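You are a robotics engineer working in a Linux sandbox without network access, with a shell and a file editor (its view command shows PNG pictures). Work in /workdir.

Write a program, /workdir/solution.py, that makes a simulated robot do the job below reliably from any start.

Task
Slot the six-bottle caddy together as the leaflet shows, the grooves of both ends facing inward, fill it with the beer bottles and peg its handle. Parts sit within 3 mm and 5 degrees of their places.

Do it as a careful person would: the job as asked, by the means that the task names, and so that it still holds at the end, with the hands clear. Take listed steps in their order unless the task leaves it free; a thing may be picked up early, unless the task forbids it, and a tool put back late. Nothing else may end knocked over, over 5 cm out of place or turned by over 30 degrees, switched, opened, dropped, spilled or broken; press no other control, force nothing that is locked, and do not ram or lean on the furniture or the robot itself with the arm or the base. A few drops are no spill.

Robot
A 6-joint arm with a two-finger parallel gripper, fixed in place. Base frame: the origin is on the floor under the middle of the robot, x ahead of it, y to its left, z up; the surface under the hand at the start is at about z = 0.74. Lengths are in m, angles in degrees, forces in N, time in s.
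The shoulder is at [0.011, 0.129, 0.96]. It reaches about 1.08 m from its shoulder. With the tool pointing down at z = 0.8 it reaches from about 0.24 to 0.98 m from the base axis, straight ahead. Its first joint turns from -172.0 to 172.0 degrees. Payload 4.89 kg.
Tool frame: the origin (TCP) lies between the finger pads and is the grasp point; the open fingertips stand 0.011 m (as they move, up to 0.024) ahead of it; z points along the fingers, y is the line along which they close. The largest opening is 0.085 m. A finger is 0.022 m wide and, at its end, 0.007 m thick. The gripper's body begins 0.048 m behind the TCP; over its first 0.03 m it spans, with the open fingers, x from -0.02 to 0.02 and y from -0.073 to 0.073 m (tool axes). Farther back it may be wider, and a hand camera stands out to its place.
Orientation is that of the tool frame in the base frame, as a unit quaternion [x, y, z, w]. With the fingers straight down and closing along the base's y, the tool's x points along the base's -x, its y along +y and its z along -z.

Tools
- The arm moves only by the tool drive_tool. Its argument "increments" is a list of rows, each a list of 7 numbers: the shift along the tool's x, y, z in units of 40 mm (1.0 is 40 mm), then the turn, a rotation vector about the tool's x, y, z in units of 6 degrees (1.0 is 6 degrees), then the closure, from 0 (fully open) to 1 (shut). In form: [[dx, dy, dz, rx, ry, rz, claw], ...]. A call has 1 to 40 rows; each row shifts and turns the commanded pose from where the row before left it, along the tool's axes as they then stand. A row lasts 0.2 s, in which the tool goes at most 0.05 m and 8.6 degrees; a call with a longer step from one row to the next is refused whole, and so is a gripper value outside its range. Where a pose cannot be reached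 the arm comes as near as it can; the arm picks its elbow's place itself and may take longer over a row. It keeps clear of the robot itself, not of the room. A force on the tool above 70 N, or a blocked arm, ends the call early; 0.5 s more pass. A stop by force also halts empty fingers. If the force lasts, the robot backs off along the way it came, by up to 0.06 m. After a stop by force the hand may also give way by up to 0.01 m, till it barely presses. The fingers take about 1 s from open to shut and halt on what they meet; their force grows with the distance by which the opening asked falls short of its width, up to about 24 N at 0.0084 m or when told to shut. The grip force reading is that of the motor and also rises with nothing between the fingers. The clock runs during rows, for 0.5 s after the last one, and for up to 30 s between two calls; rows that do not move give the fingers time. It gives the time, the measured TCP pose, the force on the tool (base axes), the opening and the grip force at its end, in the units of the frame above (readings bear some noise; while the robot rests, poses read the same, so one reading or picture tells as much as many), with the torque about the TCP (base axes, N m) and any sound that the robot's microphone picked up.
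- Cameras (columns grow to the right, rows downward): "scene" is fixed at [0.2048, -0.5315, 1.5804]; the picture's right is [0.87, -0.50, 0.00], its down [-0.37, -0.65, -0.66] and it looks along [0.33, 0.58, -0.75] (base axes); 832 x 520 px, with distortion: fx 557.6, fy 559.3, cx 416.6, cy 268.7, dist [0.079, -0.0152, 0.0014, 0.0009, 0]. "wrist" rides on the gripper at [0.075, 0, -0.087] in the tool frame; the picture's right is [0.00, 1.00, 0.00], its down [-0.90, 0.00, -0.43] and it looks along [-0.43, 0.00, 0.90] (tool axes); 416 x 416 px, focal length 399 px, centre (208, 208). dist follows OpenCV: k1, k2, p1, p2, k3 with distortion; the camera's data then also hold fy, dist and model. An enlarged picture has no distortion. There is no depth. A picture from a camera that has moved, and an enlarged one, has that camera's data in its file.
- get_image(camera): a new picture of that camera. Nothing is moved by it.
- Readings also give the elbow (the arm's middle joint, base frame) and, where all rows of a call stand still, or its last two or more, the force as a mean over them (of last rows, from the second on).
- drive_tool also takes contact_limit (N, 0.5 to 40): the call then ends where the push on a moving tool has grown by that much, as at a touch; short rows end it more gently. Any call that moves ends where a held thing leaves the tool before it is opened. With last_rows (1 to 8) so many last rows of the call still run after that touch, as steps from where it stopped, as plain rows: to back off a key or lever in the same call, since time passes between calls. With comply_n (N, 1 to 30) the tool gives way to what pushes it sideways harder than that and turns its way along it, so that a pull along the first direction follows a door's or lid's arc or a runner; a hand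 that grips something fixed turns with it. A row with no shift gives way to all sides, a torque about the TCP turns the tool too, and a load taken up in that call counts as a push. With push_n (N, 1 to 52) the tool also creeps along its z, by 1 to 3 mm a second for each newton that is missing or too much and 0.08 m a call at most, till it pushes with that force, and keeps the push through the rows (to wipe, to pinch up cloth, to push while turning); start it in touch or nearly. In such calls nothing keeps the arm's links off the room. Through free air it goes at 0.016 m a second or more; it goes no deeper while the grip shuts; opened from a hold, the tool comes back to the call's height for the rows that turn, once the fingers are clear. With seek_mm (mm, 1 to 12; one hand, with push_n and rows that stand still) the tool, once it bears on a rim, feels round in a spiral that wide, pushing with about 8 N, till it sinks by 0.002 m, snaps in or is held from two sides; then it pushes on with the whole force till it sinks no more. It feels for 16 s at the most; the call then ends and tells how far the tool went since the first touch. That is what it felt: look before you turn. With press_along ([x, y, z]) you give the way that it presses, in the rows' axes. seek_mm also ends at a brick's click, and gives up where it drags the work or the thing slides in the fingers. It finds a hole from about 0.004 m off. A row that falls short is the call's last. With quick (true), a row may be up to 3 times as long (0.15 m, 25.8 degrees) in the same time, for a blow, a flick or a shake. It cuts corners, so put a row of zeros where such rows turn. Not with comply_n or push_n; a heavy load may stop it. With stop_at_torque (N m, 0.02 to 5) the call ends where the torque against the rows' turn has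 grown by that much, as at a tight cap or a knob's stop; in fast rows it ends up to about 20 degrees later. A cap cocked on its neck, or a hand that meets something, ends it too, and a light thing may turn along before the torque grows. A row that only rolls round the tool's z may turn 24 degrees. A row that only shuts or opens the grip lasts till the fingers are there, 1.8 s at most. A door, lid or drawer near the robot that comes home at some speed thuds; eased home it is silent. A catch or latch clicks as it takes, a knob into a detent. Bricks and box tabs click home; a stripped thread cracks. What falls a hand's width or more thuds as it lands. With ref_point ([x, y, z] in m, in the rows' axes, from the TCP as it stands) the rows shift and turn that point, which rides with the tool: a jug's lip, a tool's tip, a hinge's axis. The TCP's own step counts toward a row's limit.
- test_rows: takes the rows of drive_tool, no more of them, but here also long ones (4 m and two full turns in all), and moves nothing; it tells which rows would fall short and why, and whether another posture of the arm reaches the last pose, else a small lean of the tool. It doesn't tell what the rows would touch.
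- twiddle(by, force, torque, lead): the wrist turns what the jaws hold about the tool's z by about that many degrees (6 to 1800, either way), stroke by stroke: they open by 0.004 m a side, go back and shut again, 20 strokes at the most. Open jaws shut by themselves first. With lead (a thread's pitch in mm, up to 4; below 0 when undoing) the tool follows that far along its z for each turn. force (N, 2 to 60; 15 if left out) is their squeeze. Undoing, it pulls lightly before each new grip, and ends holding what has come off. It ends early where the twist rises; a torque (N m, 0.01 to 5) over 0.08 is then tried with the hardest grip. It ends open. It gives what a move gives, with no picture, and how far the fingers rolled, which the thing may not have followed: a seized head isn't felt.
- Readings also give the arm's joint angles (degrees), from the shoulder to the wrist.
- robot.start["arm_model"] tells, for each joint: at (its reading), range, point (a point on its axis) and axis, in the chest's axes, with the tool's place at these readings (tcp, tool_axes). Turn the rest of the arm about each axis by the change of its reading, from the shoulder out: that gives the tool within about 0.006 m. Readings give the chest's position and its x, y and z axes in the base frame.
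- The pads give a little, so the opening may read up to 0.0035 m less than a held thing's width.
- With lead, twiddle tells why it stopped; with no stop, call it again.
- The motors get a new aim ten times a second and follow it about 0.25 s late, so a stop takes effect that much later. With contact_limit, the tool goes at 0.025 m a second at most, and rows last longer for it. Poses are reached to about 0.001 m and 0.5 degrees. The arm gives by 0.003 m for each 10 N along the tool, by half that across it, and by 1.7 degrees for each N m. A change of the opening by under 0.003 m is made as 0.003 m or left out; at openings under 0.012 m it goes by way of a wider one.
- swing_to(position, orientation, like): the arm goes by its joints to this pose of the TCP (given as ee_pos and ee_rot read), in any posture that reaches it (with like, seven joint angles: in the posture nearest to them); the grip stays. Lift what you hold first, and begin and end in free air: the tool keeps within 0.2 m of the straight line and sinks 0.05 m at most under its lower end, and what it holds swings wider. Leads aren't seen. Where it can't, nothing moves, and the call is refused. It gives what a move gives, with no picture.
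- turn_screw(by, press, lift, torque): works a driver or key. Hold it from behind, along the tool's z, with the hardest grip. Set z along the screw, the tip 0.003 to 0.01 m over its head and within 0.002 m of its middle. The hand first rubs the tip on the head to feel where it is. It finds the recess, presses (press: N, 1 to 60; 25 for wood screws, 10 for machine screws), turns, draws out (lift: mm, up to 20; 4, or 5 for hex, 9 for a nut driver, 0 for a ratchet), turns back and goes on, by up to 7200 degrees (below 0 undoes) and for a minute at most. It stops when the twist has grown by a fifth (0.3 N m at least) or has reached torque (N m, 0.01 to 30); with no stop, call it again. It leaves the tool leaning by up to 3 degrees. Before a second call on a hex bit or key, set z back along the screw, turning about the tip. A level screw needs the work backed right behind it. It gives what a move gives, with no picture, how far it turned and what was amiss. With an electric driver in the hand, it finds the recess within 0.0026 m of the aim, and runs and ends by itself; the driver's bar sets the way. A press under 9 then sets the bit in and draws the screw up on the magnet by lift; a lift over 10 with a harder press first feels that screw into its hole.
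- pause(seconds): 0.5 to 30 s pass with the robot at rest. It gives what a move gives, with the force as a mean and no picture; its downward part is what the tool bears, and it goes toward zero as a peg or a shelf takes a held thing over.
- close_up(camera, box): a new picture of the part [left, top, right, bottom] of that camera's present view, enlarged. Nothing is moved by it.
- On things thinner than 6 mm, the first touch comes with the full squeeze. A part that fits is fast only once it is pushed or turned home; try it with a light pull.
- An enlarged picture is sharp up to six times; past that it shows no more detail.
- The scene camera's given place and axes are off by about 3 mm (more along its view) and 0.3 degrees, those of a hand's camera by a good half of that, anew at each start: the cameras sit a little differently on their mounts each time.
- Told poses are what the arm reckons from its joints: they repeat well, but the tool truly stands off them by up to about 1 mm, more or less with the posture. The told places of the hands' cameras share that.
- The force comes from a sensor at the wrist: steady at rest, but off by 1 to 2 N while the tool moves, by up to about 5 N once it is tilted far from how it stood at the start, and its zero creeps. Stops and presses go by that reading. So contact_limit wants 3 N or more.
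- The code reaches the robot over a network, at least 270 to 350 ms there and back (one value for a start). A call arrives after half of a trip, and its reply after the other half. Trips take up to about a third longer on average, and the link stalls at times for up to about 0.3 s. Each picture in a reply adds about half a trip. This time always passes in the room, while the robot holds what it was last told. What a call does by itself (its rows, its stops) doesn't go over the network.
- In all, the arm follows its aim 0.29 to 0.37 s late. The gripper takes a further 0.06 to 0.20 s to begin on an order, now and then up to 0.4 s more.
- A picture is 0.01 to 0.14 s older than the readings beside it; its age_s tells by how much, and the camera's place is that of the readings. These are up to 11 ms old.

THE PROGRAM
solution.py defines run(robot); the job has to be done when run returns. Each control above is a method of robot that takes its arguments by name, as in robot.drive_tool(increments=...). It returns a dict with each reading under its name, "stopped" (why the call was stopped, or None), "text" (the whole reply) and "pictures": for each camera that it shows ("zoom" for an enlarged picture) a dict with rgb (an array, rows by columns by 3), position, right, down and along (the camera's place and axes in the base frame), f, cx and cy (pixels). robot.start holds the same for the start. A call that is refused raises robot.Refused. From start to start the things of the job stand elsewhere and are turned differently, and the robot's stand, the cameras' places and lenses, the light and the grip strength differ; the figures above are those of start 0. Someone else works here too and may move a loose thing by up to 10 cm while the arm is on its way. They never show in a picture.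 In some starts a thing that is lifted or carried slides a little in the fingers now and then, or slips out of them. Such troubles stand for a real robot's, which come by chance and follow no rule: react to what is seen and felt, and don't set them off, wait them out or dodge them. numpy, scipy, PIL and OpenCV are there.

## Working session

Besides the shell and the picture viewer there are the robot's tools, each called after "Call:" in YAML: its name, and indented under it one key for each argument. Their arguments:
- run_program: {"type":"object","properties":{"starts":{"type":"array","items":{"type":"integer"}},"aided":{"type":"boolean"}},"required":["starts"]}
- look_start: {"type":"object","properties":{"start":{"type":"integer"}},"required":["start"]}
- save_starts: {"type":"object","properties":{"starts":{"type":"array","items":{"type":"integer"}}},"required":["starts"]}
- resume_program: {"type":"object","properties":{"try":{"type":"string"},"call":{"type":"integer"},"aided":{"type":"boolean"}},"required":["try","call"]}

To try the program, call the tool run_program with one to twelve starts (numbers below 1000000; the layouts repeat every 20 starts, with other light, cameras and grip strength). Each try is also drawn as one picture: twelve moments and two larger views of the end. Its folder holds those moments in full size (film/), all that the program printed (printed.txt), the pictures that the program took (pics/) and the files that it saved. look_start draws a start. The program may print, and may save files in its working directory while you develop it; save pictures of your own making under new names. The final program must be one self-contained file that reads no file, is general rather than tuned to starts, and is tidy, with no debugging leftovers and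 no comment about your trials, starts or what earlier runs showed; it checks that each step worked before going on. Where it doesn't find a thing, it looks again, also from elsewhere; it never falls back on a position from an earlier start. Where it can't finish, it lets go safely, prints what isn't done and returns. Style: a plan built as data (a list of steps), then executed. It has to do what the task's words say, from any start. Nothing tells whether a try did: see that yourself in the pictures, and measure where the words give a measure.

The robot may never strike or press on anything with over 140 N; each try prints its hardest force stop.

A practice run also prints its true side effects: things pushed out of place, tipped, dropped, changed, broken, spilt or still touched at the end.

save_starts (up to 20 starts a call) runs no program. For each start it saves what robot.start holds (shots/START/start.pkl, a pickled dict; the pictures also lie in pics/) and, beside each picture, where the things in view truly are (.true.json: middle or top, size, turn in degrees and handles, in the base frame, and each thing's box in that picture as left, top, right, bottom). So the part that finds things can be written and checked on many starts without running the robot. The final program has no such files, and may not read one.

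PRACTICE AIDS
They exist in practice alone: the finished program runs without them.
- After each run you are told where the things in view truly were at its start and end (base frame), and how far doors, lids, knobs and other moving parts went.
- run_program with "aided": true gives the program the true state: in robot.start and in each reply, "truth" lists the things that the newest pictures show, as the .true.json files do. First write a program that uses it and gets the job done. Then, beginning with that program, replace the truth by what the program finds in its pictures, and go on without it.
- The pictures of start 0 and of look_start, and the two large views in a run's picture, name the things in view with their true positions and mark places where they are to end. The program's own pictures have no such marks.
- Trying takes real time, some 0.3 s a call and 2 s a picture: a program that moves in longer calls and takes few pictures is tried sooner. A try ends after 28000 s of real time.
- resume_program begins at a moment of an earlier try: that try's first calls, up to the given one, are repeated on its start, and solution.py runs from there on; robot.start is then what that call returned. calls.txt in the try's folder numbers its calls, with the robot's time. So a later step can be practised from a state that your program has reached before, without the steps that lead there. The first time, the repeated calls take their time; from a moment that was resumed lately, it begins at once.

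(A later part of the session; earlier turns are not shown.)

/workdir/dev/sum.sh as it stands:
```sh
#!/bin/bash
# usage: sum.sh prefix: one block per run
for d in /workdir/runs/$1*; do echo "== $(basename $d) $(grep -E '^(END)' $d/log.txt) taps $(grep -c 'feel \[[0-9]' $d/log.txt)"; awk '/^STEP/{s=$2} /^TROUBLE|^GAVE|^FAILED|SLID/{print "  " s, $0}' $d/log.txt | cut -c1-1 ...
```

Call:
run_program:
  starts: [132,133,134,135,136,137,138,139,140,141,142,143]
  aided: false

```text
start 132: the program ran to its end; ended at 1712 s after 896 calls; force stops 0; side effects: none; picture: runs/050_start132/film.png
truly, at the start (base frame, m): caddy floor middle [0.7, 0.037, 0.749], turned -80.0 degrees; caddy end middle [0.732, 0.458, 0.854], turned -90.0 degrees; handle peg middle [0.628, -0.194, 0.766], turned 92.0 degrees; caddy end middle [0.744, -0.395, 0.854], turned 92.0 degrees; handle peg middle [0.728, -0.191, 0.766], turned 92.0 degrees; maple slat middle [0.714, 0.374, 0.765], turned 0.0 degrees; maple slat middle [0.714, 0.272, 0.765], turned 0.0 degrees; red slat middle [0.714, 0.408, 0.765], turned 0.0 degrees; red slat middle [0.714, 0.306, 0.765], turned 0.0 degrees; maple slat middle [0.714, 0.238, 0.765], turned 0.0 degrees; maple slat middle [0.714, 0.34, 0.765], turned 0.0 degrees; long divider middle [0.535, 0.34, 0.784], turned -90.0 degrees; short divider middle [0.579, 0.413, 0.781], turned -90.0 degrees; short divider middle [0.579, 0.267, 0.781], turned -90.0 degrees; small beer bottle middle [0.58, -0.255, 0.837], turned -148.0 degrees; small beer bottle middle [0.68, -0.253, 0.837], turned -123.0 degrees
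truly, at the end (base frame, m): caddy floor middle [0.701, 0.038, 0.749], turned -80.0 degrees; caddy end middle [0.719, -0.063, 0.852], turned 100.0 degrees; handle peg middle [0.681, 0.151, 0.952], turned 116.0 degrees; caddy end middle [0.683, 0.139, 0.852], turned -80.0 degrees; handle peg middle [0.721, -0.078, 0.952], turned -164.0 degrees; maple slat middle [0.636, 0.027, 0.772], turned -80.0 degrees; maple slat middle [0.636, 0.027, 0.828], turned -80.0 degrees; red slat middle [0.636, 0.027, 0.8], turned -80.0 degrees; red slat middle [0.766, 0.05, 0.8], turned -80.0 degrees; maple slat middle [0.766, 0.05, 0.828], turned -80.0 degrees; long divider middle [0.701, 0.038, 0.785], turned 100.0 degrees; short divider middle [0.696, 0.071, 0.788], turned -170.0 degrees; short divider middle [0.707, 0.005, 0.788], turned -170.0 degrees; small beer bottle middle [0.722, 0.111, 0.841], turned -170.0 degrees; small beer bottle middle [0.734, 0.044, 0.841], turned -115.0 degrees; small beer bottle middle [0.746, -0.022, 0.841], turned -150.0 degrees
20 803 the caddy is not where it was
20 811 the caddy is not where it was
20 819 the caddy is not where it was
20 827 the caddy is not where it was
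20 835 the caddy is not where it was
20 843 the caddy is not where it was
done

start 133: the program ran to its end; ended at 1414 s after 767 calls; force stops 0; side effects: none; picture: runs/050_start133/film.png
truly, at the start (base frame, m): caddy floor middle [0.591, 0.142, 0.749], turned -4.0 degrees; caddy end middle [0.657, 0.549, 0.854], turned -100.0 degrees; handle peg middle [0.37, -0.1, 0.746], turned -97.0 degrees; caddy end middle [0.632, -0.286, 0.854], turned 90.0 degrees; handle peg middle [0.622, -0.082, 0.766], turned 90.0 degrees; maple slat middle [0.625, 0.469, 0.765], turned -10.0 degrees; maple slat middle [0.608, 0.369, 0.765], turned -10.0 degrees; red slat middle [0.631, 0.503, 0.765], turned -10.0 degrees; red slat middle [0.614, 0.402, 0.765], turned -10.0 degrees; maple slat middle [0.602, 0.335, 0.765], turned -10.0 degrees; maple slat middle [0.619, 0.436, 0.765], turned -10.0 degrees; long divider middle [0.443, 0.466, 0.784], turned -100.0 degrees; short divider middle [0.499, 0.53, 0.781], turned -100.0 degrees; short divider middle [0.474, 0.386, 0.781], turned -100.0 degrees; small beer bottle middle [0.472, -0.142, 0.837], turned -150.0 degrees; small beer bottle middle [0.572, -0.142, 0.837], turned -125.0 degrees
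truly, at the end (base frame, m): caddy floor middle [0.591, 0.142, 0.749], turned -4.0 degrees; caddy end middle [0.694, 0.135, 0.852], turned 176.0 degrees; handle peg middle [0.476, 0.151, 0.952], turned 3.0 degrees; caddy end middle [0.49, 0.151, 0.852], turned -4.0 degrees; handle peg middle [0.708, 0.134, 0.952], turned -139.0 degrees; maple slat middle [0.587, 0.077, 0.772], turned -4.0 degrees; maple slat middle [0.588, 0.077, 0.828], turned -4.0 degrees; red slat middle [0.588, 0.077, 0.8], turned -4.0 degrees; red slat middle [0.597, 0.209, 0.8], turned -4.0 degrees; maple slat middle [0.597, 0.209, 0.828], turned -4.0 degrees; maple slat middle [0.597, 0.209, 0.772], turned -4.0 degrees; long divider middle [0.592, 0.143, 0.785], turned 176.0 degrees; short divider middle [0.558, 0.146, 0.788], turned -94.0 degrees; short divider middle [0.626, 0.141, 0.788], turned 86.0 degrees; small beer bottle middle [0.527, 0.18, 0.841], turned -124.0 degrees; small beer bottle middle [0.595, 0.176, 0.841], turned -100.0 degrees
21 698 the peg is not where it was
21 716 no way to bring the peg to its place
done

start 134: the program ran to its end; ended at 2541 s after 1106 calls; force stops 0; side effects: none; picture: runs/050_start134/film.png
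truly, at the start (base frame, m): caddy floor middle [0.701, 0.119, 0.749], turned -89.0 degrees; caddy end middle [0.711, 0.556, 0.854], turned -92.0 degrees; handle peg middle [0.585, -0.098, 0.766], turned 92.0 degrees; caddy end middle [0.701, -0.298, 0.854], turned 92.0 degrees; handle peg middle [0.685, -0.095, 0.766], turned 92.0 degrees; maple slat middle [0.691, 0.472, 0.765], turned -2.0 degrees; maple slat middle [0.688, 0.37, 0.765], turned -2.0 degrees; red slat middle [0.692, 0.506, 0.765], turned -2.0 degrees; red slat middle [0.689, 0.404, 0.765], turned -2.0 degrees; maple slat middle [0.687, 0.336, 0.765], turned -2.0 degrees; maple slat middle [0.69, 0.438, 0.765], turned -2.0 degrees; long divider middle [0.511, 0.443, 0.784], turned -92.0 degrees; short divider middle [0.557, 0.515, 0.781], turned -92.0 degrees; short divider middle [0.553, 0.369, 0.781], turned -92.0 degrees; small beer bottle middle [0.537, -0.16, 0.837], turned -148.0 degrees; small beer bottle middle [0.637, -0.156, 0.837], turned -123.0 degrees
truly, at the end (base frame, m): caddy floor middle [0.701, 0.119, 0.749], turned -89.0 degrees; caddy end middle [0.699, 0.225, 0.852], turned -89.0 degrees; handle peg middle [0.585, -0.098, 0.766], turned 92.0 degrees; caddy end middle [0.703, 0.017, 0.852], turned 91.0 degrees; handle peg middle [0.685, -0.095, 0.766], turned 92.0 degrees; maple slat middle [0.767, 0.124, 0.828], turned -89.0 degrees; red slat middle [0.635, 0.12, 0.8], turned -89.0 degrees; maple slat middle [0.635, 0.119, 0.772], turned -89.0 degrees; maple slat middle [0.635, 0.121, 0.828], turned -89.0 degrees; long divider middle [0.701, 0.12, 0.785], turned 91.0 degrees; short divider middle [0.701, 0.086, 0.788], turned -179.0 degrees; short divider middle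 [0.7, 0.154, 0.788], turned -179.0 degrees; small beer bottle middle [0.668, 0.053, 0.841], turned -177.0 degrees; small beer bottle middle [0.668, 0.118, 0.841], turned -94.0 degrees; small beer bottle middle [0.667, 0.186, 0.841], turned -9.0 degrees; small beer bottle middle [0.735, 0.054, 0.841], turned 16.0 degrees
4 131 the maple slat slipped out of the fingers
8 392 the fingers missed the maple slat
18 849 the caddy is not where it was
18 885 the caddy is not where it was
18 920 the caddy is not where it was
18 951 the caddy is not where it was
18 979 the caddy is not where it was
18 1008 the caddy is not where it was
18 1039 the caddy is not where it was
18 1069 the caddy is not where it was
gave up 18 the caddy is not where it was

start 135: the program ran to its end; ended at 1304 s after 682 calls; force stops 0; side effects: none; picture: runs/050_start135/film.png
truly, at the start (base frame, m): caddy floor middle [0.773, 0.065, 0.749], turned 174.0 degrees; caddy end middle [0.806, 0.494, 0.854], turned -104.0 degrees; handle peg middle [0.644, -0.144, 0.766], turned 90.0 degrees; caddy end middle [0.755, -0.348, 0.854], turned 90.0 degrees; handle peg middle [0.744, -0.144, 0.766], turned 90.0 degrees; maple slat middle [0.769, 0.416, 0.765], turned -14.0 degrees; maple slat middle [0.744, 0.317, 0.765], turned -14.0 degrees; red slat middle [0.777, 0.449, 0.765], turned -14.0 degrees; red slat middle [0.752, 0.35, 0.765], turned -14.0 degrees; maple slat middle [0.736, 0.284, 0.765], turned -14.0 degrees; maple slat middle [0.76, 0.383, 0.765], turned -14.0 degrees; long divider middle [0.587, 0.427, 0.784], turned -104.0 degrees; short divider middle [0.647, 0.487, 0.781], turned -104.0 degrees; short divider middle [0.612, 0.345, 0.781], turned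 -104.0 degrees; small beer bottle middle [0.595, -0.205, 0.837], turned -150.0 degrees; small beer bottle middle [0.695, -0.204, 0.837], turned -125.0 degrees
truly, at the end (base frame, m): caddy floor middle [0.773, 0.064, 0.749], turned 174.0 degrees; caddy end middle [0.671, 0.075, 0.852], turned -6.0 degrees; handle peg middle [0.658, 0.077, 0.952], turned 114.0 degrees; caddy end middle [0.875, 0.054, 0.852], turned 174.0 degrees; handle peg middle [0.89, 0.053, 0.952], turned -141.0 degrees; maple slat middle [0.767, -0.001, 0.772], turned -6.0 degrees; maple slat middle [0.767, -0.001, 0.828], turned -6.0 degrees; red slat middle [0.767, -0.001, 0.8], turned -6.0 degrees; red slat middle [0.781, 0.13, 0.8], turned -6.0 degrees; maple slat middle [0.78, 0.13, 0.828], turned -6.0 degrees; maple slat middle [0.78, 0.13, 0.772], turned -6.0 degrees; long divider middle [0.773, 0.064, 0.785], turned 174.0 degrees; short divider middle [0.74, 0.068, 0.788], turned -96.0 degrees; short divider middle [0.807, 0.061, 0.788], turned -96.0 degrees; small beer bottle middle [0.71, 0.105, 0.841], turned -126.0 degrees; small beer bottle middle [0.777, 0.098, 0.841], turned -101.0 degrees
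done

start 136: the program ran to its end; ended at 2614 s after 1456 calls; force stops 0; side effects: none; picture: runs/050_start136/film.png
truly, at the start (base frame, m): caddy floor middle [0.71, 0.183, 0.749], turned -93.0 degrees; caddy end middle [0.736, 0.604, 0.854], turned -96.0 degrees; handle peg middle [0.607, -0.043, 0.766], turned 91.0 degrees; caddy end middle [0.722, -0.244, 0.854], turned 91.0 degrees; handle peg middle [0.707, -0.04, 0.766], turned 91.0 degrees; maple slat middle [0.71, 0.523, 0.765], turned -6.0 degrees; maple slat middle [0.699, 0.421, 0.765], turned -6.0 degrees; red slat middle [0.713, 0.556, 0.765], turned -6.0 degrees; red slat middle [0.702, 0.455, 0.765], turned -6.0 degrees; maple slat middle [0.695, 0.387, 0.765], turned -6.0 degrees; maple slat middle [0.706, 0.489, 0.765], turned -6.0 degrees; long divider middle [0.528, 0.508, 0.784], turned -96.0 degrees; short divider middle [0.58, 0.576, 0.781], turned -96.0 degrees; short divider middle [0.564, 0.431, 0.781], turned -96.0 degrees; small beer bottle middle [0.558, -0.104, 0.837], turned -149.0 degrees; small beer bottle middle [0.658, -0.101, 0.837], turned -124.0 degrees
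truly, at the end (base frame, m): caddy floor middle [0.709, 0.184, 0.749], turned -93.0 degrees; caddy end middle [0.703, 0.081, 0.852], turned 87.0 degrees; handle peg middle [0.607, -0.043, 0.766], turned 91.0 degrees; caddy end middle [0.715, 0.286, 0.852], turned -93.0 degrees; handle peg middle [0.689, -0.048, 0.767], turned 108.0 degrees; maple slat middle [0.775, 0.179, 0.772], turned 87.0 degrees; maple slat middle [0.775, 0.179, 0.828], turned 87.0 degrees; red slat middle [0.775, 0.179, 0.8], turned 87.0 degrees; red slat middle [0.643, 0.186, 0.8], turned 87.0 degrees; maple slat middle [0.643, 0.186, 0.828], turned 87.0 degrees; maple slat middle [0.644, 0.186, 0.772], turned 87.0 degrees; long divider middle [0.709, 0.183, 0.785], turned -93.0 degrees; short divider middle [0.708, 0.149, 0.788], turned -3.0 degrees; short divider middle [0.711, 0.217, 0.788], turned 177.0 degrees; small beer bottle middle [0.672, 0.118, 0.841], turned 177.0 degrees; small beer bottle middle [0.675, 0.184, 0.841], turned -98.0 degrees
19 730 the handle does not go in
20 858 the peg does not go in
20 926 the peg does not go in
20 1003 the peg does not go in
20 1073 the peg does not go in
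20 1147 the peg does not go in
20 1214 the peg does not go in
20 1293 the peg does not go in
20 1369 the peg does not go in
gave up 20 the peg does not go in

start 137: the program ran to its end; ended at 1479 s after 750 calls; force stops 0; side effects: none; picture: runs/050_start137/film.png
truly, at the start (base frame, m): caddy floor middle [0.644, 0.192, 0.749], turned -86.0 degrees; caddy end middle [0.666, 0.614, 0.854], turned -88.0 degrees; handle peg middle [0.74, -0.15, 0.762], turned 88.0 degrees; caddy end middle [0.632, -0.236, 0.854], turned 90.0 degrees; handle peg middle [0.622, -0.032, 0.766], turned 90.0 degrees; maple slat middle [0.651, 0.529, 0.765], turned 2.0 degrees; maple slat middle [0.654, 0.427, 0.765], turned 2.0 degrees; red slat middle [0.65, 0.563, 0.765], turned 2.0 degrees; red slat middle [0.653, 0.461, 0.765], turned 2.0 degrees; maple slat middle [0.655, 0.393, 0.765], turned 2.0 degrees; maple slat middle [0.652, 0.495, 0.765], turned 2.0 degrees; long divider middle [0.473, 0.489, 0.784], turned -88.0 degrees; short divider middle [0.515, 0.564, 0.781], turned -88.0 degrees; short divider middle [0.52, 0.418, 0.781], turned -88.0 degrees; small beer bottle middle [0.472, -0.092, 0.837], turned -150.0 degrees; small beer bottle middle [0.572, -0.092, 0.837], turned -125.0 degrees
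truly, at the end (base frame, m): caddy floor middle [0.644, 0.192, 0.749], turned -86.0 degrees; caddy end middle [0.637, 0.295, 0.852], turned -86.0 degrees; handle peg middle [0.652, 0.074, 0.952], turned 130.0 degrees; caddy end middle [0.651, 0.09, 0.852], turned 94.0 degrees; handle peg middle [0.637, 0.308, 0.952], turned 112.0 degrees; maple slat middle [0.71, 0.198, 0.828], turned 94.0 degrees; red slat middle [0.579, 0.189, 0.8], turned 94.0 degrees; maple slat middle [0.579, 0.189, 0.828], turned 94.0 degrees; maple slat middle [0.579, 0.188, 0.772], turned 94.0 degrees; short divider middle [0.647, 0.159, 0.788], turned -176.0 degrees; short divider middle [0.642, 0.226, 0.788], turned -176.0 degrees; small beer bottle middle [0.615, 0.124, 0.841], turned -177.0 degrees; small beer bottle middle [0.611, 0.19, 0.841], turned -90.0 degrees; small beer bottle middle [0.605, 0.256, 0.841], turned -1.0 degrees; small beer bottle middle [0.682, 0.129, 0.841], turned 19.0 degrees; small beer bottle middle [0.678, 0.195, 0.841], turned -16.0 degrees
21 695 the peg is not where it was
done

start 138: the program ran to its end; ended at 1380 s after 705 calls; force stops 0; side effects: none; picture: runs/050_start138/film.png
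truly, at the start (base frame, m): caddy floor middle [0.7, 0.078, 0.749], turned -173.0 degrees; caddy end middle [0.751, 0.509, 0.854], turned -91.0 degrees; handle peg middle [0.598, -0.154, 0.766], turned 97.0 degrees; caddy end middle [0.733, -0.342, 0.854], turned 97.0 degrees; handle peg middle [0.697, -0.141, 0.766], turned 97.0 degrees; maple slat middle [0.731, 0.426, 0.765], turned -1.0 degrees; maple slat middle [0.729, 0.324, 0.765], turned -1.0 degrees; red slat middle [0.732, 0.46, 0.765], turned -1.0 degrees; red slat middle [0.73, 0.358, 0.765], turned -1.0 degrees; maple slat middle [0.728, 0.29, 0.765], turned -1.0 degrees; maple slat middle [0.731, 0.392, 0.765], turned -1.0 degrees; long divider middle [0.552, 0.396, 0.784], turned -91.0 degrees; short divider middle [0.597, 0.468, 0.781], turned -91.0 degrees; short divider middle [0.594, 0.322, 0.781], turned -91.0 degrees; small beer bottle middle [0.556, -0.22, 0.837], turned -143.0 degrees; small beer bottle middle [0.655, -0.207, 0.837], turned -118.0 degrees
truly, at the end (base frame, m): caddy floor middle [0.699, 0.077, 0.749], turned -173.0 degrees; caddy end middle [0.801, 0.089, 0.852], turned -173.0 degrees; handle peg middle [0.585, 0.064, 0.952], turned 102.0 degrees; caddy end middle [0.598, 0.066, 0.852], turned 7.0 degrees; handle peg middle [0.817, 0.091, 0.952], turned 22.0 degrees; maple slat middle [0.708, 0.012, 0.772], turned 7.0 degrees; maple slat middle [0.708, 0.012, 0.828], turned 7.0 degrees; red slat middle [0.708, 0.012, 0.8], turned 7.0 degrees; red slat middle [0.692, 0.143, 0.8], turned 7.0 degrees; maple slat middle [0.692, 0.143, 0.828], turned 7.0 degrees; maple slat middle [0.692, 0.143, 0.772], turned 7.0 degrees; long divider middle [0.699, 0.077, 0.785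], turned -173.0 degrees; short divider middle [0.666, 0.073, 0.788], turned 97.0 degrees; short divider middle [0.733, 0.082, 0.788], turned 97.0 degrees; small beer bottle middle [0.628, 0.102, 0.841], turned -84.0 degrees; small beer bottle middle [0.695, 0.111, 0.841], turned -88.0 degrees
done

start 139: the program ran to its end; ended at 1867 s after 968 calls; force stops 0; side effects: none; picture: runs/050_start139/film.png
truly, at the start (base frame, m): caddy floor middle [0.661, 0.138, 0.749], turned -92.0 degrees; caddy end middle [0.679, 0.558, 0.854], turned -90.0 degrees; handle peg middle [0.545, -0.108, 0.766], turned 98.0 degrees; caddy end middle [0.683, -0.295, 0.854], turned 98.0 degrees; handle peg middle [0.644, -0.094, 0.766], turned 98.0 degrees; maple slat middle [0.66, 0.474, 0.765], turned 0.0 degrees; maple slat middle [0.66, 0.372, 0.765], turned 0.0 degrees; red slat middle [0.66, 0.508, 0.765], turned 0.0 degrees; red slat middle [0.66, 0.406, 0.765], turned 0.0 degrees; maple slat middle [0.66, 0.338, 0.765], turned 0.0 degrees; maple slat middle [0.66, 0.44, 0.765], turned 0.0 degrees; long divider middle [0.481, 0.441, 0.784], turned -90.0 degrees; short divider middle [0.525, 0.514, 0.781], turned -90.0 degrees; short divider middle [0.525, 0.368, 0.781], turned -90.0 degrees; small beer bottle middle [0.504, -0.175, 0.837], turned -142.0 degrees; small beer bottle middle [0.603, -0.161, 0.837], turned -117.0 degrees
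truly, at the end (base frame, m): caddy floor middle [0.662, 0.139, 0.749], turned -92.0 degrees; caddy end middle [0.666, 0.242, 0.852], turned -92.0 degrees; handle peg middle [0.658, 0.022, 0.952], turned 134.0 degrees; caddy end middle [0.659, 0.037, 0.852], turned 88.0 degrees; handle peg middle [0.666, 0.255, 0.952], turned 103.0 degrees; maple slat middle [0.729, 0.138, 0.828], turned 88.0 degrees; red slat middle [0.728, 0.138, 0.8], turned 88.0 degrees; red slat middle [0.597, 0.142, 0.8], turned 88.0 degrees; maple slat middle [0.597, 0.143, 0.828], turned 88.0 degrees; maple slat middle [0.597, 0.142, 0.772], turned -92.0 degrees; long divider middle [0.663, 0.139, 0.785], turned 88.0 degrees; short divider middle [0.662, 0.106, 0.788], turned 178.0 degrees; short divider middle [0.664, 0.173, 0.788], turned 178.0 degrees; small beer bottle middle [0.627, 0.073, 0.841], turned -152.0 degrees; small beer bottle middle [0.629, 0.139, 0.841], turned -97.0 degrees; small beer bottle middle [0.631, 0.205, 0.841], turned -11.0 degrees
3 157 the maple slat does not go in
9 329 the long divider slipped out of the fingers
19 812 the handle does not go in
done

start 140: the program ran to its end; ended at 1282 s after 660 calls; force stops 0; side effects: none; picture: runs/050_start140/film.png
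truly, at the start (base frame, m): caddy floor middle [0.628, 0.084, 0.749], turned -153.0 degrees; caddy end middle [0.632, 0.508, 0.854], turned -90.0 degrees; handle peg middle [0.591, -0.368, 0.762], turned 30.0 degrees; caddy end middle [0.632, -0.336, 0.854], turned 90.0 degrees; handle peg middle [0.622, -0.132, 0.766], turned 90.0 degrees; maple slat middle [0.614, 0.424, 0.765], turned 0.0 degrees; maple slat middle [0.614, 0.322, 0.765], turned 0.0 degrees; red slat middle [0.614, 0.458, 0.765], turned 0.0 degrees; red slat middle [0.614, 0.356, 0.765], turned 0.0 degrees; maple slat middle [0.614, 0.288, 0.765], turned 0.0 degrees; maple slat middle [0.614, 0.39, 0.765], turned 0.0 degrees; long divider middle [0.435, 0.39, 0.784], turned -90.0 degrees; short divider middle [0.479, 0.463, 0.781], turned -90.0 degrees; short divider middle [0.479, 0.317, 0.781], turned -90.0 degrees; small beer bottle middle [0.472, -0.192, 0.837], turned -150.0 degrees; small beer bottle middle [0.572, -0.192, 0.837], turned -125.0 degrees
truly, at the end (base frame, m): caddy floor middle [0.628, 0.084, 0.749], turned -153.0 degrees; caddy end middle [0.719, 0.131, 0.852], turned -153.0 degrees; handle peg middle [0.591, -0.368, 0.762], turned 30.0 degrees; caddy end middle [0.537, 0.038, 0.852], turned 27.0 degrees; handle peg middle [0.622, -0.132, 0.766], turned 90.0 degrees; maple slat middle [0.657, 0.026, 0.772], turned 27.0 degrees; maple slat middle [0.658, 0.026, 0.828], turned 27.0 degrees; red slat middle [0.658, 0.026, 0.8], turned 27.0 degrees; maple slat middle [0.597, 0.143, 0.828], turned 27.0 degrees; long divider middle [0.628, 0.084, 0.785], turned -153.0 degrees; short divider middle [0.598, 0.069, 0.788], turned 117.0 degrees; short divider middle [0.658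, 0.1, 0.788], turned 117.0 degrees; small beer bottle middle [0.553, 0.083, 0.841], turned -85.0 degrees; small beer bottle middle [0.612, 0.114, 0.841], turned -99.0 degrees; small beer bottle middle [0.671, 0.144, 0.841], turned -73.0 degrees; small beer bottle middle [0.583, 0.024, 0.841], turned -14.0 degrees
5 156 the red slat slipped out of the fingers
17 563 the bottle slipped out of the fingers
18 619 no clear way for the hand
18 624 no clear way for the hand
18 629 no clear way for the hand
18 634 no clear way for the hand
18 639 no clear way for the hand
18 644 no clear way for the hand
18 649 no clear way for the hand
18 654 no clear way for the hand
gave up 18 no clear way for the hand
step [18] Missing('the handle slipped out of the fingers')

start 141: the program ran to its end; ended at 1356 s after 690 calls; force stops 0; side effects: none; picture: runs/050_start141/film.png
truly, at the start (base frame, m): caddy floor middle [0.765, 0.198, 0.749], turned -171.0 degrees; caddy end middle [0.782, 0.608, 0.854], turned -90.0 degrees; handle peg middle [0.672, -0.032, 0.766], turned 90.0 degrees; caddy end middle [0.782, -0.236, 0.854], turned 90.0 degrees; handle peg middle [0.772, -0.032, 0.766], turned 90.0 degrees; maple slat middle [0.764, 0.524, 0.765], turned 0.0 degrees; maple slat middle [0.764, 0.422, 0.765], turned 0.0 degrees; red slat middle [0.764, 0.558, 0.765], turned 0.0 degrees; red slat middle [0.764, 0.456, 0.765], turned 0.0 degrees; maple slat middle [0.764, 0.388, 0.765], turned 0.0 degrees; maple slat middle [0.764, 0.49, 0.765], turned 0.0 degrees; long divider middle [0.585, 0.49, 0.784], turned -90.0 degrees; short divider middle [0.629, 0.563, 0.781], turned -90.0 degrees; short divider middle [0.629, 0.417, 0.781], turned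 -90.0 degrees; small beer bottle middle [0.622, -0.092, 0.837], turned -150.0 degrees; small beer bottle middle [0.722, -0.092, 0.837], turned -125.0 degrees
truly, at the end (base frame, m): caddy floor middle [0.765, 0.197, 0.749], turned -171.0 degrees; caddy end middle [0.664, 0.182, 0.852], turned 9.0 degrees; handle peg middle [0.651, 0.179, 0.952], turned 132.0 degrees; caddy end middle [0.867, 0.212, 0.852], turned -171.0 degrees; handle peg middle [0.88, 0.214, 0.952], turned -7.0 degrees; maple slat middle [0.775, 0.133, 0.772], turned 9.0 degrees; maple slat middle [0.776, 0.132, 0.828], turned 9.0 degrees; red slat middle [0.776, 0.132, 0.8], turned 8.0 degrees; red slat middle [0.756, 0.262, 0.8], turned 8.0 degrees; maple slat middle [0.756, 0.263, 0.828], turned 9.0 degrees; maple slat middle [0.756, 0.263, 0.772], turned 9.0 degrees; long divider middle [0.765, 0.197, 0.785], turned -171.0 degrees; short divider middle [0.732, 0.192, 0.788], turned -82.0 degrees; short divider middle [0.798, 0.202, 0.788], turned 99.0 degrees; small beer bottle middle [0.694, 0.22, 0.841], turned -110.0 degrees; small beer bottle middle [0.759, 0.231, 0.841], turned -87.0 degrees
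done

start 142: the program ran to its end; ended at 1390 s after 699 calls; force stops 0; side effects: none; picture: runs/050_start142/film.png
truly, at the start (base frame, m): caddy floor middle [0.706, 0.08, 0.749], turned -87.0 degrees; caddy end middle [0.688, 0.504, 0.854], turned -96.0 degrees; handle peg middle [0.551, -0.148, 0.766], turned 92.0 degrees; caddy end middle [0.668, -0.348, 0.854], turned 92.0 degrees; handle peg middle [0.651, -0.145, 0.766], turned 92.0 degrees; maple slat middle [0.661, 0.423, 0.765], turned -6.0 degrees; maple slat middle [0.65, 0.322, 0.765], turned -6.0 degrees; red slat middle [0.665, 0.457, 0.765], turned -6.0 degrees; red slat middle [0.653, 0.355, 0.765], turned -6.0 degrees; maple slat middle [0.646, 0.288, 0.765], turned -6.0 degrees; maple slat middle [0.657, 0.389, 0.765], turned -6.0 degrees; long divider middle [0.479, 0.409, 0.784], turned -96.0 degrees; short divider middle [0.531, 0.477, 0.781], turned -96.0 degrees; short divider middle [0.515, 0.332, 0.781], turned -96.0 degrees; small beer bottle middle [0.503, -0.21, 0.837], turned -148.0 degrees; small beer bottle middle [0.603, -0.206, 0.837], turned -123.0 degrees
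truly, at the end (base frame, m): caddy floor middle [0.706, 0.08, 0.749], turned -87.0 degrees; caddy end middle [0.702, 0.182, 0.852], turned -87.0 degrees; handle peg middle [0.711, -0.036, 0.952], turned 138.0 degrees; caddy end middle [0.711, -0.022, 0.852], turned 93.0 degrees; handle peg middle [0.701, 0.197, 0.952], turned 108.0 degrees; maple slat middle [0.773, 0.083, 0.828], turned -87.0 degrees; red slat middle [0.772, 0.082, 0.8], turned -87.0 degrees; red slat middle [0.641, 0.076, 0.8], turned -88.0 degrees; maple slat middle [0.641, 0.077, 0.828], turned -87.0 degrees; maple slat middle [0.641, 0.076, 0.772], turned 93.0 degrees; long divider middle [0.706, 0.08, 0.785], turned 93.0 degrees; short divider middle [0.708, 0.046, 0.788], turned -178.0 degrees; short divider middle [0.705, 0.113, 0.788], turned -177.0 degrees; small beer bottle middle [0.677, 0.011, 0.841], turned -178.0 degrees; small beer bottle middle [0.673, 0.079, 0.841], turned -92.0 degrees; small beer bottle middle [0.671, 0.145, 0.841], turned -4.0 degrees
done

start 143: the program ran to its end; ended at 1744 s after 855 calls; force stops 0; side effects: none; picture: runs/050_start143/film.png
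truly, at the start (base frame, m): caddy floor middle [0.653, 0.07, 0.749], turned -164.0 degrees; caddy end middle [0.704, 0.507, 0.854], turned -94.0 degrees; handle peg middle [0.572, -0.14, 0.766], turned 92.0 degrees; caddy end middle [0.688, -0.341, 0.854], turned 92.0 degrees; handle peg middle [0.672, -0.137, 0.766], turned 92.0 degrees; maple slat middle [0.68, 0.424, 0.765], turned -4.0 degrees; maple slat middle [0.673, 0.323, 0.765], turned -4.0 degrees; red slat middle [0.683, 0.458, 0.765], turned -4.0 degrees; red slat middle [0.675, 0.356, 0.765], turned -4.0 degrees; maple slat middle [0.671, 0.289, 0.765], turned -4.0 degrees; maple slat middle [0.678, 0.39, 0.765], turned -4.0 degrees; long divider middle [0.499, 0.403, 0.784], turned -94.0 degrees; short divider middle [0.549, 0.473, 0.781], turned -94.0 degrees; short divider middle [0.538, 0.327, 0.781], turned -94.0 degrees; small beer bottle middle [0.523, -0.201, 0.837], turned -148.0 degrees; small beer bottle middle [0.623, -0.198, 0.837], turned -123.0 degrees
truly, at the end (base frame, m): caddy floor middle [0.654, 0.07, 0.749], turned -164.0 degrees; caddy end middle [0.753, 0.099, 0.852], turned -164.0 degrees; handle peg middle [0.572, -0.14, 0.766], turned 92.0 degrees; caddy end middle [0.555, 0.041, 0.852], turned 16.0 degrees; handle peg middle [0.672, -0.137, 0.766], turned 92.0 degrees; maple slat middle [0.673, 0.007, 0.772], turned 16.0 degrees; maple slat middle [0.673, 0.007, 0.828], turned 16.0 degrees; red slat middle [0.673, 0.007, 0.8], turned 16.0 degrees; red slat middle [0.637, 0.133, 0.8], turned 16.0 degrees; maple slat middle [0.637, 0.134, 0.828], turned 16.0 degrees; maple slat middle [0.636, 0.133, 0.772], turned 16.0 degrees; long divider middle [0.654, 0.07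, 0.785], turned -164.0 degrees; short divider middle [0.622, 0.061, 0.788], turned -74.0 degrees; short divider middle [0.686, 0.079, 0.788], turned 106.0 degrees; small beer bottle middle [0.579, 0.083, 0.841], turned -104.0 degrees; small beer bottle middle [0.645, 0.102, 0.841], turned -109.0 degrees
19 695 the caddy is not where it was
19 716 the caddy is not where it was
19 737 the caddy is not where it was
19 758 the caddy is not where it was
19 779 the caddy is not where it was
19 800 the caddy is not where it was
19 821 the caddy is not where it was
19 842 the caddy is not where it was
gave up 19 the caddy is not where it was
```

```bash
cd /workdir; dev/sum.sh 050 4; echo; awk '/^STEP 18/{p=1} p' runs/050_start134/log.txt | cut -c1-260 | grep -vE "^   d" | head -40
```

```text
== 050_start132 END call 893 real 1922 cpu 190 taps 13
  5   SLID 152 show [-3.4   0.65 -0.64]
  7   SLID 236 show [-3.36  1.03 -0.83]
  20 TROUBLE 803 Missing('the caddy is not where it was')
  20 TROUBLE 811 Missing('the caddy is not where it was')
== 050_start133 END call 764 real 1538 cpu 144 taps 4
  21 TROUBLE 698 Missing('the peg is not where it was')
  21 TROUBLE 716 Awkward('no way to bring the peg to its place')
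== 050_start134 END call 1098 real 2563 cpu 337 taps 7
  2   SLID 80  [-0.11 12.71  0.34]
  4 TROUBLE 131 Missing('the maple slat slipped out of the fingers')
  5   SLID 318 show [-2.27  2.62  4.37]
  7   SLID 368 show [-1.2   8.   -0.05]
== 050_start135 END call 679 real 1447 cpu 147 taps 2
== 050_start136 END call 1448 real 3028 cpu 294 taps 91
  19 TROUBLE 730 Trouble('the handle does not go in')
  20 TROUBLE 858 Trouble('the peg does not go in')
  20 TROUBLE 926 Trouble('the peg does not go in')
  20 TROUBLE 1003 Trouble('the peg does not go in')
== 050_start137 END call 747 real 1574 cpu 159 taps 1
  3   SLID 110 show [-1.2   1.32  3.83]
  11   SLID 356 show [-0.77  1.53 -3.15]
  16   SLID 517 show [ 0.93 13.7   0.79]
  21 TROUBLE 695 Missing('the peg is not where it was')
== 050_start138 END call 702 real 1495 cpu 143 taps 1
== 050_start139 END call 965 real 2162 cpu 182 taps 22
  3   SLID 95  [ 1.52 -0.05  4.82]
  3 TROUBLE 157 Trouble('the maple slat does not go in')
  3   SLID 162 show [-2.53  1.88 -1.06]
  5   SLID 214 show [-1.08  2.36  3.36]
== 050_start140 END call 659 real 1386 cpu 131 taps 2
  5 TROUBLE 156 Missing('the red slat slipped out of the fingers')
  5   SLID 178 show [ 0.12 -2.28  0.78]
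  16   SLID 525 show [-1.39  2.25  0.37]
  17 TROUBLE 563 Missing('the bottle slipped out of the fingers')
== 050_start141 END call 687 real 1472 cpu 145 taps 2
  5   SLID 155  [-0.92  0.25  2.95]
  7   SLID 201 show [-0.87  1.87  2.36]
  17   SLID 543  [ 0.4   3.05 -0.11]
== 050_start142 END call 696 real 1554 cpu 143 taps 0
  1   SLID 42 show [-1.14  9.37  0.79]
  9   SLID 273 show [-1.96  4.31 -2.21]
  11   SLID 341 show [-3.81  9.56 -1.8 ]
  14   SLID 442 show [-1.9   2.13  0.58]
== 050_start143 END call 852 real 1968 cpu 267 taps 9
  1   SLID 42 show [-0.59  2.87  0.34]
  5   SLID 154 show [-0.2   2.92  0.05]
  19 TROUBLE 695 Missing('the caddy is not where it was')
  19 TROUBLE 716 Missing('the caddy is not where it was')

STEP 18 handle, first end call 760 real 1654 cpu 216
  choose [633.48 -54.16 789.14] grip [0] roll -25
  fit [763, 764] [-0.13 -0.61  0.54  0.01 -0.02 -0.23] sup [0.66 0.7 ] [282 381] 0.2s
  fit [763, 764] [ 0.2  -0.61  0.47  0.01 -0.02 -0.23] sup [0.67 0.69] [288 381] 0.2s
  fit [765] [ 3.87 -0.02  0.11  0.    0.    0.  ] sup [0.89] [258] 0.0s
  fit [767] [-4.95  0.47 -0.43  0.    0.    0.02] sup [0.97] [241] 0.0s
  fit [772, 773] [-0.08  0.53  0.21 -0.02  0.01  0.01] [ 0.06  0.16 -0.09 -0.01 -0.34 -0.08] sup [0.88 0.86 0.94 0.16] [118 540 209 141] 0.4s
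  SLID 772 show [-1.64  2.35  1.36]
  fit [772, 773] [ 0.06  0.01  0.24 -0.01  0.01  0.02] [ 0.05  0.    0.06 -0.    0.19 -0.01] sup [0.87 0.86 0.85 0.93] [118 539 209 144] 0.3s
  fit [775, 776] [ 0.22 -0.52 -0.01 -0.01  0.01 -0.05] [ 0.29 -0.01  0.13 -0.    0.33  0.01] sup [0.92 0.87 0.89 0.74] [ 70 612 209 136] 0.3s
  align 778 [0.38 0.35 0.08]
  feel [0] level 238.6 left 226.6 miss [-226.59   -0.08   -0.3 ] felt [0. 0. 0. 0. 0. 0.]
  fit [788, 789] [ 0.24 -0.07 -0.09 -0.02  0.01 -0.01] [ 0.1   0.01  0.1  -0.    0.24 -0.01] sup [0.93 0.72 0.88 0.75] [ 91 593 208  98] 0.3s
  fit [788, 789] [ 0.27 -0.08  0.1  -0.02  0.01  0.01] [-0.03 -0.08  0.41 -0.    1.5   0.06] sup [0.95 0.74 0.97 0.62] [ 88 591 215  98] 0.4s
  align 790 [-0.39  0.16  0.18]
  feel [0] level 238.6 left 228.2 miss [-228.2     0.2    -0.35] felt [ 0.   -0.43 -0.29 -0.1   0.    0.  ]
  fit [798, 799] [ 0.    0.17 -0.13 -0.02  0.01 -0.05] [ 0.09  0.01  0.11 -0.    0.28 -0.01] sup [0.92 0.73 0.86 0.69] [ 88 598 209  98] 0.3s
  fit [798, 799] [ 0.03  0.15  0.02 -0.01  0.01 -0.04] [ 0.03 -0.08  0.42 -0.    1.51  0.06] sup [0.92 0.75 0.97 0.64] [ 85 595 215  98] 0.4s
  align 801 [-0.12  0.21 -0.16]
  feel [0] level 238.6 left 227.3 miss [-227.31   -0.05   -0.23] felt [ 0.   -0.2  -0.96  0.08  0.    0.  ]
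  fit [810, 811] [ 0.28 -0.11 -0.02 -0.02  0.01  0.  ] [ 0.21  0.02  0.1  -0.    0.28 -0.02] sup [0.95 0.72 0.86 0.84] [ 85 597 209  98] 0.3s
  fit [810, 811] [ 0.31 -0.14  0.25 -0.01  0.02 -0.  ] [-0.09 -0.1   0.42 -0.    1.51  0.04] sup [0.95 0.73 0.97 0.57] [ 83 594 215  98] 0.4s
  align 813 [-0.33 -0.17  0.18]
  feel [0] level 238.6 left 227.1 miss [-227.11   -0.     -0.12] felt [ 0.   -0.53  0.53  0.08  0.    0.  ]
  fit [822, 823] [-0.06  0.03  0.01 -0.02  0.01  0.04] [ 0.05  0.    0.13 -0.    0.31 -0.01] sup [0.91 0.73 0.88 0.7 ] [ 90 592 209  98] 0.3s
  fit [822, 823] [-0.   -0.03  0.04 -0.01  0.01  0.03] [-0.07 -0.11  0.41 -0.    1.51  0.05] sup [0.93 0.75 0.98 0.69] [ 86 589 215  98] 0.5s
  align 824 [-0.06 -0.06 -0.2 ]
  feel [0] level 238.6 left 227.8 miss [-227.75   -0.48   -0.47] felt [ 0.    0.61  0.82 -0.05  0.    0.  ]
  fit [833, 834] [-0.   -0.12 -0.14 -0.02  0.01 -0.06] [ 0.08 -0.02  0.12 -0.    0.32 -0.01] sup [0.94 0.73 0.89 0.69] [ 90 591 209  98] 0.3s
  fit [833, 834] [ 0.02 -0.14  0.1  -0.02  0.02 -0.04] [-0.   -0.07  0.41 -0.    1.55  0.06] sup [0.93 0.73 0.95 0.69] [ 89 588 215  98] 0.4s
  align 835 [ 0.15 -0.16 -0.11]
  feel [] level 238.6 left 221.9 miss [-221.92   -0.22   -1.85] felt [ 0.   -0.88 -0.89  0.09  0.    0.  ]
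  advance 102.3 -> 101.3
  fit [848, 849] [ 0.6  -0.08  0.1   0.01  0.01 -0.02] [ 0.02  0.04  0.   -0.01  0.09  0.01] [ 0.06 -0.01  0.01  0.01  0.42  0.01] [-0.08 -0.1   0.15 -0.01  0.49  0.09] sup [0.59 0.46 0.2  0.91 0.94 0.75 0.88 0.72] [ 63  48   2 148 178   9 133  70] 0.5s
  fit [848, 849] [ 0.63 -0.2   0.09  0.02  0.01 -0.12] [ 0.02  0.07  0.   -0.02 -0.07  0.01] [ 0.06 -0.01  0.01  0.02  0.42  0.01] [-0.15 -0.21  0.27 -0.    1.63  0.  ] sup [0.59 0.5  0.25 0.91 0.92 0.6  0.93 0.49] [ 63  45   1 147 178   7 146  70] 0.7s
TROUBLE 849 Missing('the caddy is not where it was')
  fit [855, 856] sup [0.42 0.66] [565 572] 0.2s
  fit [855, 856] sup [0.41 0.66] [565 572] 0.2s
  fit [855, 856] sup [0.42 0.69] [565 572] 0.2s
  fit [855, 856] sup [0.31 0.41] [529 544] 0.2s
```

```bash
cd /workdir; awk '/^STEP 19/{p=1} p' runs/050_start143/log.txt | cut -c1-300 | head -44; echo; awk '/^STEP 20/{p=1} p' runs/050_start132/log.txt | cut -c1-300 | grep -vE "^   d" | head -24
```

```text
STEP 19 handle, second end call 681 real 1515 cpu 117
   d682 t1318 r37 [619.1  60.5 998.2] F [ 0.6 -0.9 -0.6] M [-0.04 -0.01  0.03] w25.9    
  fit [683, 684] [ 0.01 -0.16  0.06  0.01 -0.01  0.17] [-0.01  0.04  0.   -0.   -0.06  0.01] [-0.04  0.03 -0.   -0.01  0.08 -0.04] sup [0.77 0.86 0.   0.4  0.92 0.9 ] [309 452   0  84  85 250] 0.9s
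  fit [687, 688] [-0.09 -0.07  0.03  0.01  0.   -0.07] [-0.01  0.05 -0.   -0.   -0.01  0.01] [-0.05  0.01 -0.   -0.    0.08 -0.04] [ 0.06 -0.2   0.   -0.04  0.23  0.18] sup [0.77 0.89 0.   0.44 0.91 0.92 0.92 0.94] [209 364   0  88  87 264 145 128] 0.5s
  holes [-0.22 -9.27] [-100.53    0.68   -0.2    -0.05   -2.16   -0.17]
   d689 t1326 r2 [ 617.    59.5 1000.9] F [ 0.8 -0.8 -1.1] M [-0.01  0.    0.02] w25.9    
  fit [690] [-0.29  0.18  0.    0.   -0.01 -0.01] sup [0.97] [143] 0.0s
   d691 t1329 r9 [618.4  60.  955.8] F [ 0.7 -0.2 -0.2] M [-0.02  0.    0.05] w25.9 {'contact_limit': 6}   
  fit [692] [ 0.48 -0.12  0.    0.    0.    0.13] sup [0.96] [138] 0.0s
   d693 t1332 r1 [618.4  60.  955.9] F [ 0.4 -0.3 -0.3] M [-0.02  0.    0.04] w14.9    
  fit [694, 695] [ 0.3   0.37 -0.08 -0.   -0.    0.  ] [ 0.01  0.   -0.   -0.    0.14 -0.  ] [ 0.07 -0.04 -0.01 -0.    0.52  0.01] [-0.26 -0.13 -0.    0.    0.13 -0.02] sup [0.85 0.72 0.   0.25 0.8  0.9  0.94 0.94] [220 294   0  41  53 136 106 102] 0.5s
  fit [694, 695] [ 0.28  0.38 -0.09 -0.   -0.   -0.01] [ 0.01  0.   -0.   -0.    0.12 -0.  ] [ 0.08 -0.04 -0.01 -0.    0.55  0.  ] [-0.25 -0.13 -0.01  0.    0.14 -0.02] sup [0.87 0.73 0.   0.23 0.8  0.91 0.94 0.94] [224 293   0  41  53 136 106 102] 0.6s
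TROUBLE 695 Missing('the caddy is not where it was')
   d698 t1337 r1 [618.4  60.  955.9] F [ 0.7 -0.3 -0.4] M [-0.02 -0.01  0.05] w25.9    
   d699 t1339 r6 [ 617.2   59.4 1001.3] F [ 0.9 -0.4 -0.8] M [-0.01  0.02  0.01] w25.9    
   d700 t1347 r35 [ 575.6   69.8 1165.9] F [ 0.9 -0.8 -1.4] M [-0.01  0.    0.02] w25.9    
  fit [701, 702] sup [0.68 0.86] [577 791] 0.2s
  fit [701, 702] sup [0.67 0.86] [577 791] 0.2s
  fit [701, 702] sup [0.67 0.86] [577 791] 0.2s
  fit [701, 702] sup [0.45 0.41] [602 803] 0.2s
   d703 t1371 r35 [616.7  59.  998. ] F [ 0.9 -0.3 -0.2] M [-0.01 -0.01  0.02] w25.9    
  fit [704, 705] [-1.05 -0.28  0.23  0.01 -0.    0.09] [-0.01  0.07  0.   -0.   -0.03  0.01] [-0.02 -0.09 -0.    0.02  0.2   0.01] sup [0.89 0.92 0.   0.49 0.86 0.92] [308 444   0  82  83 246] 0.4s
  fit [708, 709] [-0.1   0.01  0.09  0.01  0.    0.07] [-0.01  0.05  0.   -0.   -0.02  0.01] [-0.04 -0.04 -0.01  0.02  0.15 -0.01] [ 0.11 -0.01  0.   -0.02  0.07 -0.02] sup [0.83 0.9  0.   0.45 0.86 0.93 0.95 0.98] [206 355   0  85  84 256 148 124] 0.5s
  holes [ -1.17 -10.29] [-100.58    0.39   -0.19   -0.05   -2.18   -0.35]
   d710 t1379 r2 [ 617.3   59.3 1001. ] F [ 0.5 -0.4 -0.5] M [-0.01 -0.01  0.03] w25.9    
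  fit [711] [ 0.22  0.04  0.    0.    0.   -0.01] sup [0.86] [145] 0.0s
   d712 t1382 r10 [618.4  60.1 955.4] F [ 0.1 -0.5 -0.6] M [-0.03  0.01  0.04] w25.9 {'contact_limit': 6}   
  fit [713] [0.02 0.01 0.   0.   0.01 0.14] sup [0.96] [139] 0.0s
   d714 t1385 r1 [618.4  60.1 955.5] F [ 0.5 -0.7 -0.6] M [-0.05  0.    0.05] w14.9    
  fit [715, 716] [ 0.4   0.19  0.05 -0.   -0.   -0.03] [ 0.01  0.   -0.   -0.    0.14 -0.  ] [ 0.07 -0.01 -0.01 -0.01  0.49  0.  ] [ 0.1  -0.17  0.01  0.    0.24 -0.03] sup [0.89 0.74 0.   0.26 0.79 0.88 0.95 0.96] [218 295   0  55  54 136 107 101] 0.4s
  fit [715, 716] [ 0.43  0.2   0.13 -0.01 -0.   -0.03] [ 0.01 -0.   -0.    0.    0.15 -0.  ] [ 0.07 -0.01 -0.01 -0.01  0.51 -0.01] [ 0.21 -0.2  -0.11  0.    0.42 -0.04] sup [0.89 0.74 0.   0.22 0.79 0.89 0.97 0.94] [219 296   0  56  54 136 107 101] 0.6s
TROUBLE 716 Missing('the caddy is not where it was')
   d719 t1390 r1 [618.4  60.1 955.5] F [ 0.1 -0.2 -0.6] M [-0.03  0.01  0.03] w25.9    
   d720 t1392 r6 [617.2  59.9 999.9] F [ 0.9 -0.8 -0.9] M [-0.02 -0.    0.02] w25.9    
   d721 t1400 r35 [ 576.1   70.5 1166.6] F [ 1.1 -0.3 -1.1] M [-0.02  0.    0.02] w25.9    
  fit [722, 723] sup [0.72 0.86] [575 790] 0.2s
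  fit [722, 723] sup [0.7  0.86] [575 789] 0.2s
  fit [722, 723] sup [0.71 0.86] [575 790] 0.2s
  fit [722, 723] sup [0.45 0.33] [607 808] 0.3s
   d724 t1422 r35 [615.7  58.8 999. ] F [ 0.4 -0.7  0.2] M [-0.01  0.01  0.04] w25.9    
  fit [725, 726] [-0.41 -0.11  0.1  -0.   -0.01  0.07] [-0.01  0.05  0.   -0.   -0.03  0.01] [ 0.01 -0.1  -0.    0.02  0.17  0.03] sup [0.91 0.94 0.   0.52 0.86 0.9 ] [304 447   0  82  85 246] 0.4s
  fit [729, 730] [-0.07  0.05  0.05 -0.    0.    0.09] [-0.01  0.06  0.   -0.   -0.03  0.01] [-0.02 -0.05 -0.    0.01  0.16 -0.  ] [ 0.14  0.06 -0.   -0.03  0.24 -0.07] sup [0.87 0.91 0.   0.51 0.85 0.92 0.97 0.97] [202 356   0  85  85 256 150 123] 0.5s
  holes [-0.44 -9.65] [-100.69    0.32   -0.09   -0.06   -1.94   -0.38]
   d731 t1430 r2 [ 617.3   59.8 1000.9] F [ 0.2 -1.  -0.4] M [-0.01  0.    0.03] w25.9    

STEP 20 peg call 791 real 1693 cpu 137
  choose [ 726.69 -191.15  788.43] grip [0] roll 1
  fit [793, 794] [ 0.87  1.38  0.6   0.01 -0.02  0.04] sup [0.97 0.92] [ 85 158] 0.1s
  fit [795] [ 0.6  -0.81 -0.    0.    0.   -0.  ] sup [0.9] [56] 0.0s
  fit [797] [-0.16  0.09 -0.14  0.    0.   -0.  ] sup [0.89] [62] 0.0s
  fit [802, 803] [ 0.8  -0.07 -0.01 -0.01  0.07 -0.07] [ 0.21 -0.05  0.    0.04  0.23 -0.07] [0. 0. 0. 0. 0. 0.] [-0.04 -0.09 -0.01  0.01 -0.05  0.  ] sup [0.76 0.84 0.91 0.72 0.   0.   0.87 0.  ] [354 385 102 184   0   0  36   0] 0.4s
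TROUBLE 803 Missing('the caddy is not where it was')
  fit [807, 808] sup [0.73 0.82] [617 721] 0.2s
  fit [807, 808] sup [0.4  0.43] [563 691] 0.2s
  fit [807, 808] sup [0.55 0.6 ] [562 691] 0.2s
  fit [807, 808] sup [0.64 0.77] [605 715] 0.2s
  fit [810, 811] [-0.08  0.8  -0.05 -0.    0.05 -0.16] [ 0.21 -0.04  0.    0.04  0.21 -0.07] [0. 0. 0. 0. 0. 0.] [-0.02 -0.   -0.02  0.02 -0.04 -0.  ] sup [0.74 0.84 0.91 0.72 0.   0.   0.86 0.  ] [361 386 102 184   0   0  36   0] 0.4s
  fit [810, 811] [-0.1   0.8  -0.05 -0.01  0.06 -0.16] [ 0.22 -0.05  0.    0.05  0.21 -0.07] [0. 0. 0. 0. 0. 0.] [-0.02  0.   -0.02  0.01 -0.05 -0.  ] sup [0.74 0.84 0.91 0.71 0.   0.   0.86 0.  ] [362 387 102 184   0   0  36   0] 0.6s
TROUBLE 811 Missing('the caddy is not where it was')
  fit [815, 816] sup [0.77 0.83] [620 722] 0.2s
  fit [815, 816] sup [0.44 0.48] [569 719] 0.2s
  fit [815, 816] sup [0.78 0.84] [620 722] 0.2s
  fit [815, 816] sup [0.78 0.84] [620 722] 0.2s
  fit [818, 819] [-0.22  0.78  0.05 -0.01  0.06 -0.09] [ 0.22 -0.06  0.    0.05  0.22 -0.09] [-0. -0.  0.  0. -0.  0.] [-0.02 -0.07 -0.03  0.   -0.05  0.  ] sup [0.73 0.85 0.92 0.72 0.   0.   0.85 0.  ] [367 386 105 184   1   0  36   0] 0.5s
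  fit [818, 819] [-0.23  0.77  0.04 -0.01  0.07 -0.08] [ 0.23 -0.06  0.    0.05  0.21 -0.08] [-0. -0.  0.  0. -0.  0.] [-0.02 -0.09 -0.03  0.01 -0.04  0.  ] sup [0.74 0.84 0.94 0.72 0.   0.   0.85 0.  ] [367 387 105 184   1   0  36   0] 0.6s
TROUBLE 819 Missing('the caddy is not where it was')
  fit [823, 824] sup [0.68 0.72] [618 728] 0.2s
  fit [823, 824] sup [0.66 0.73] [618 728] 0.2s
  fit [823, 824] sup [0.41 0.47] [592 725] 0.2s
```

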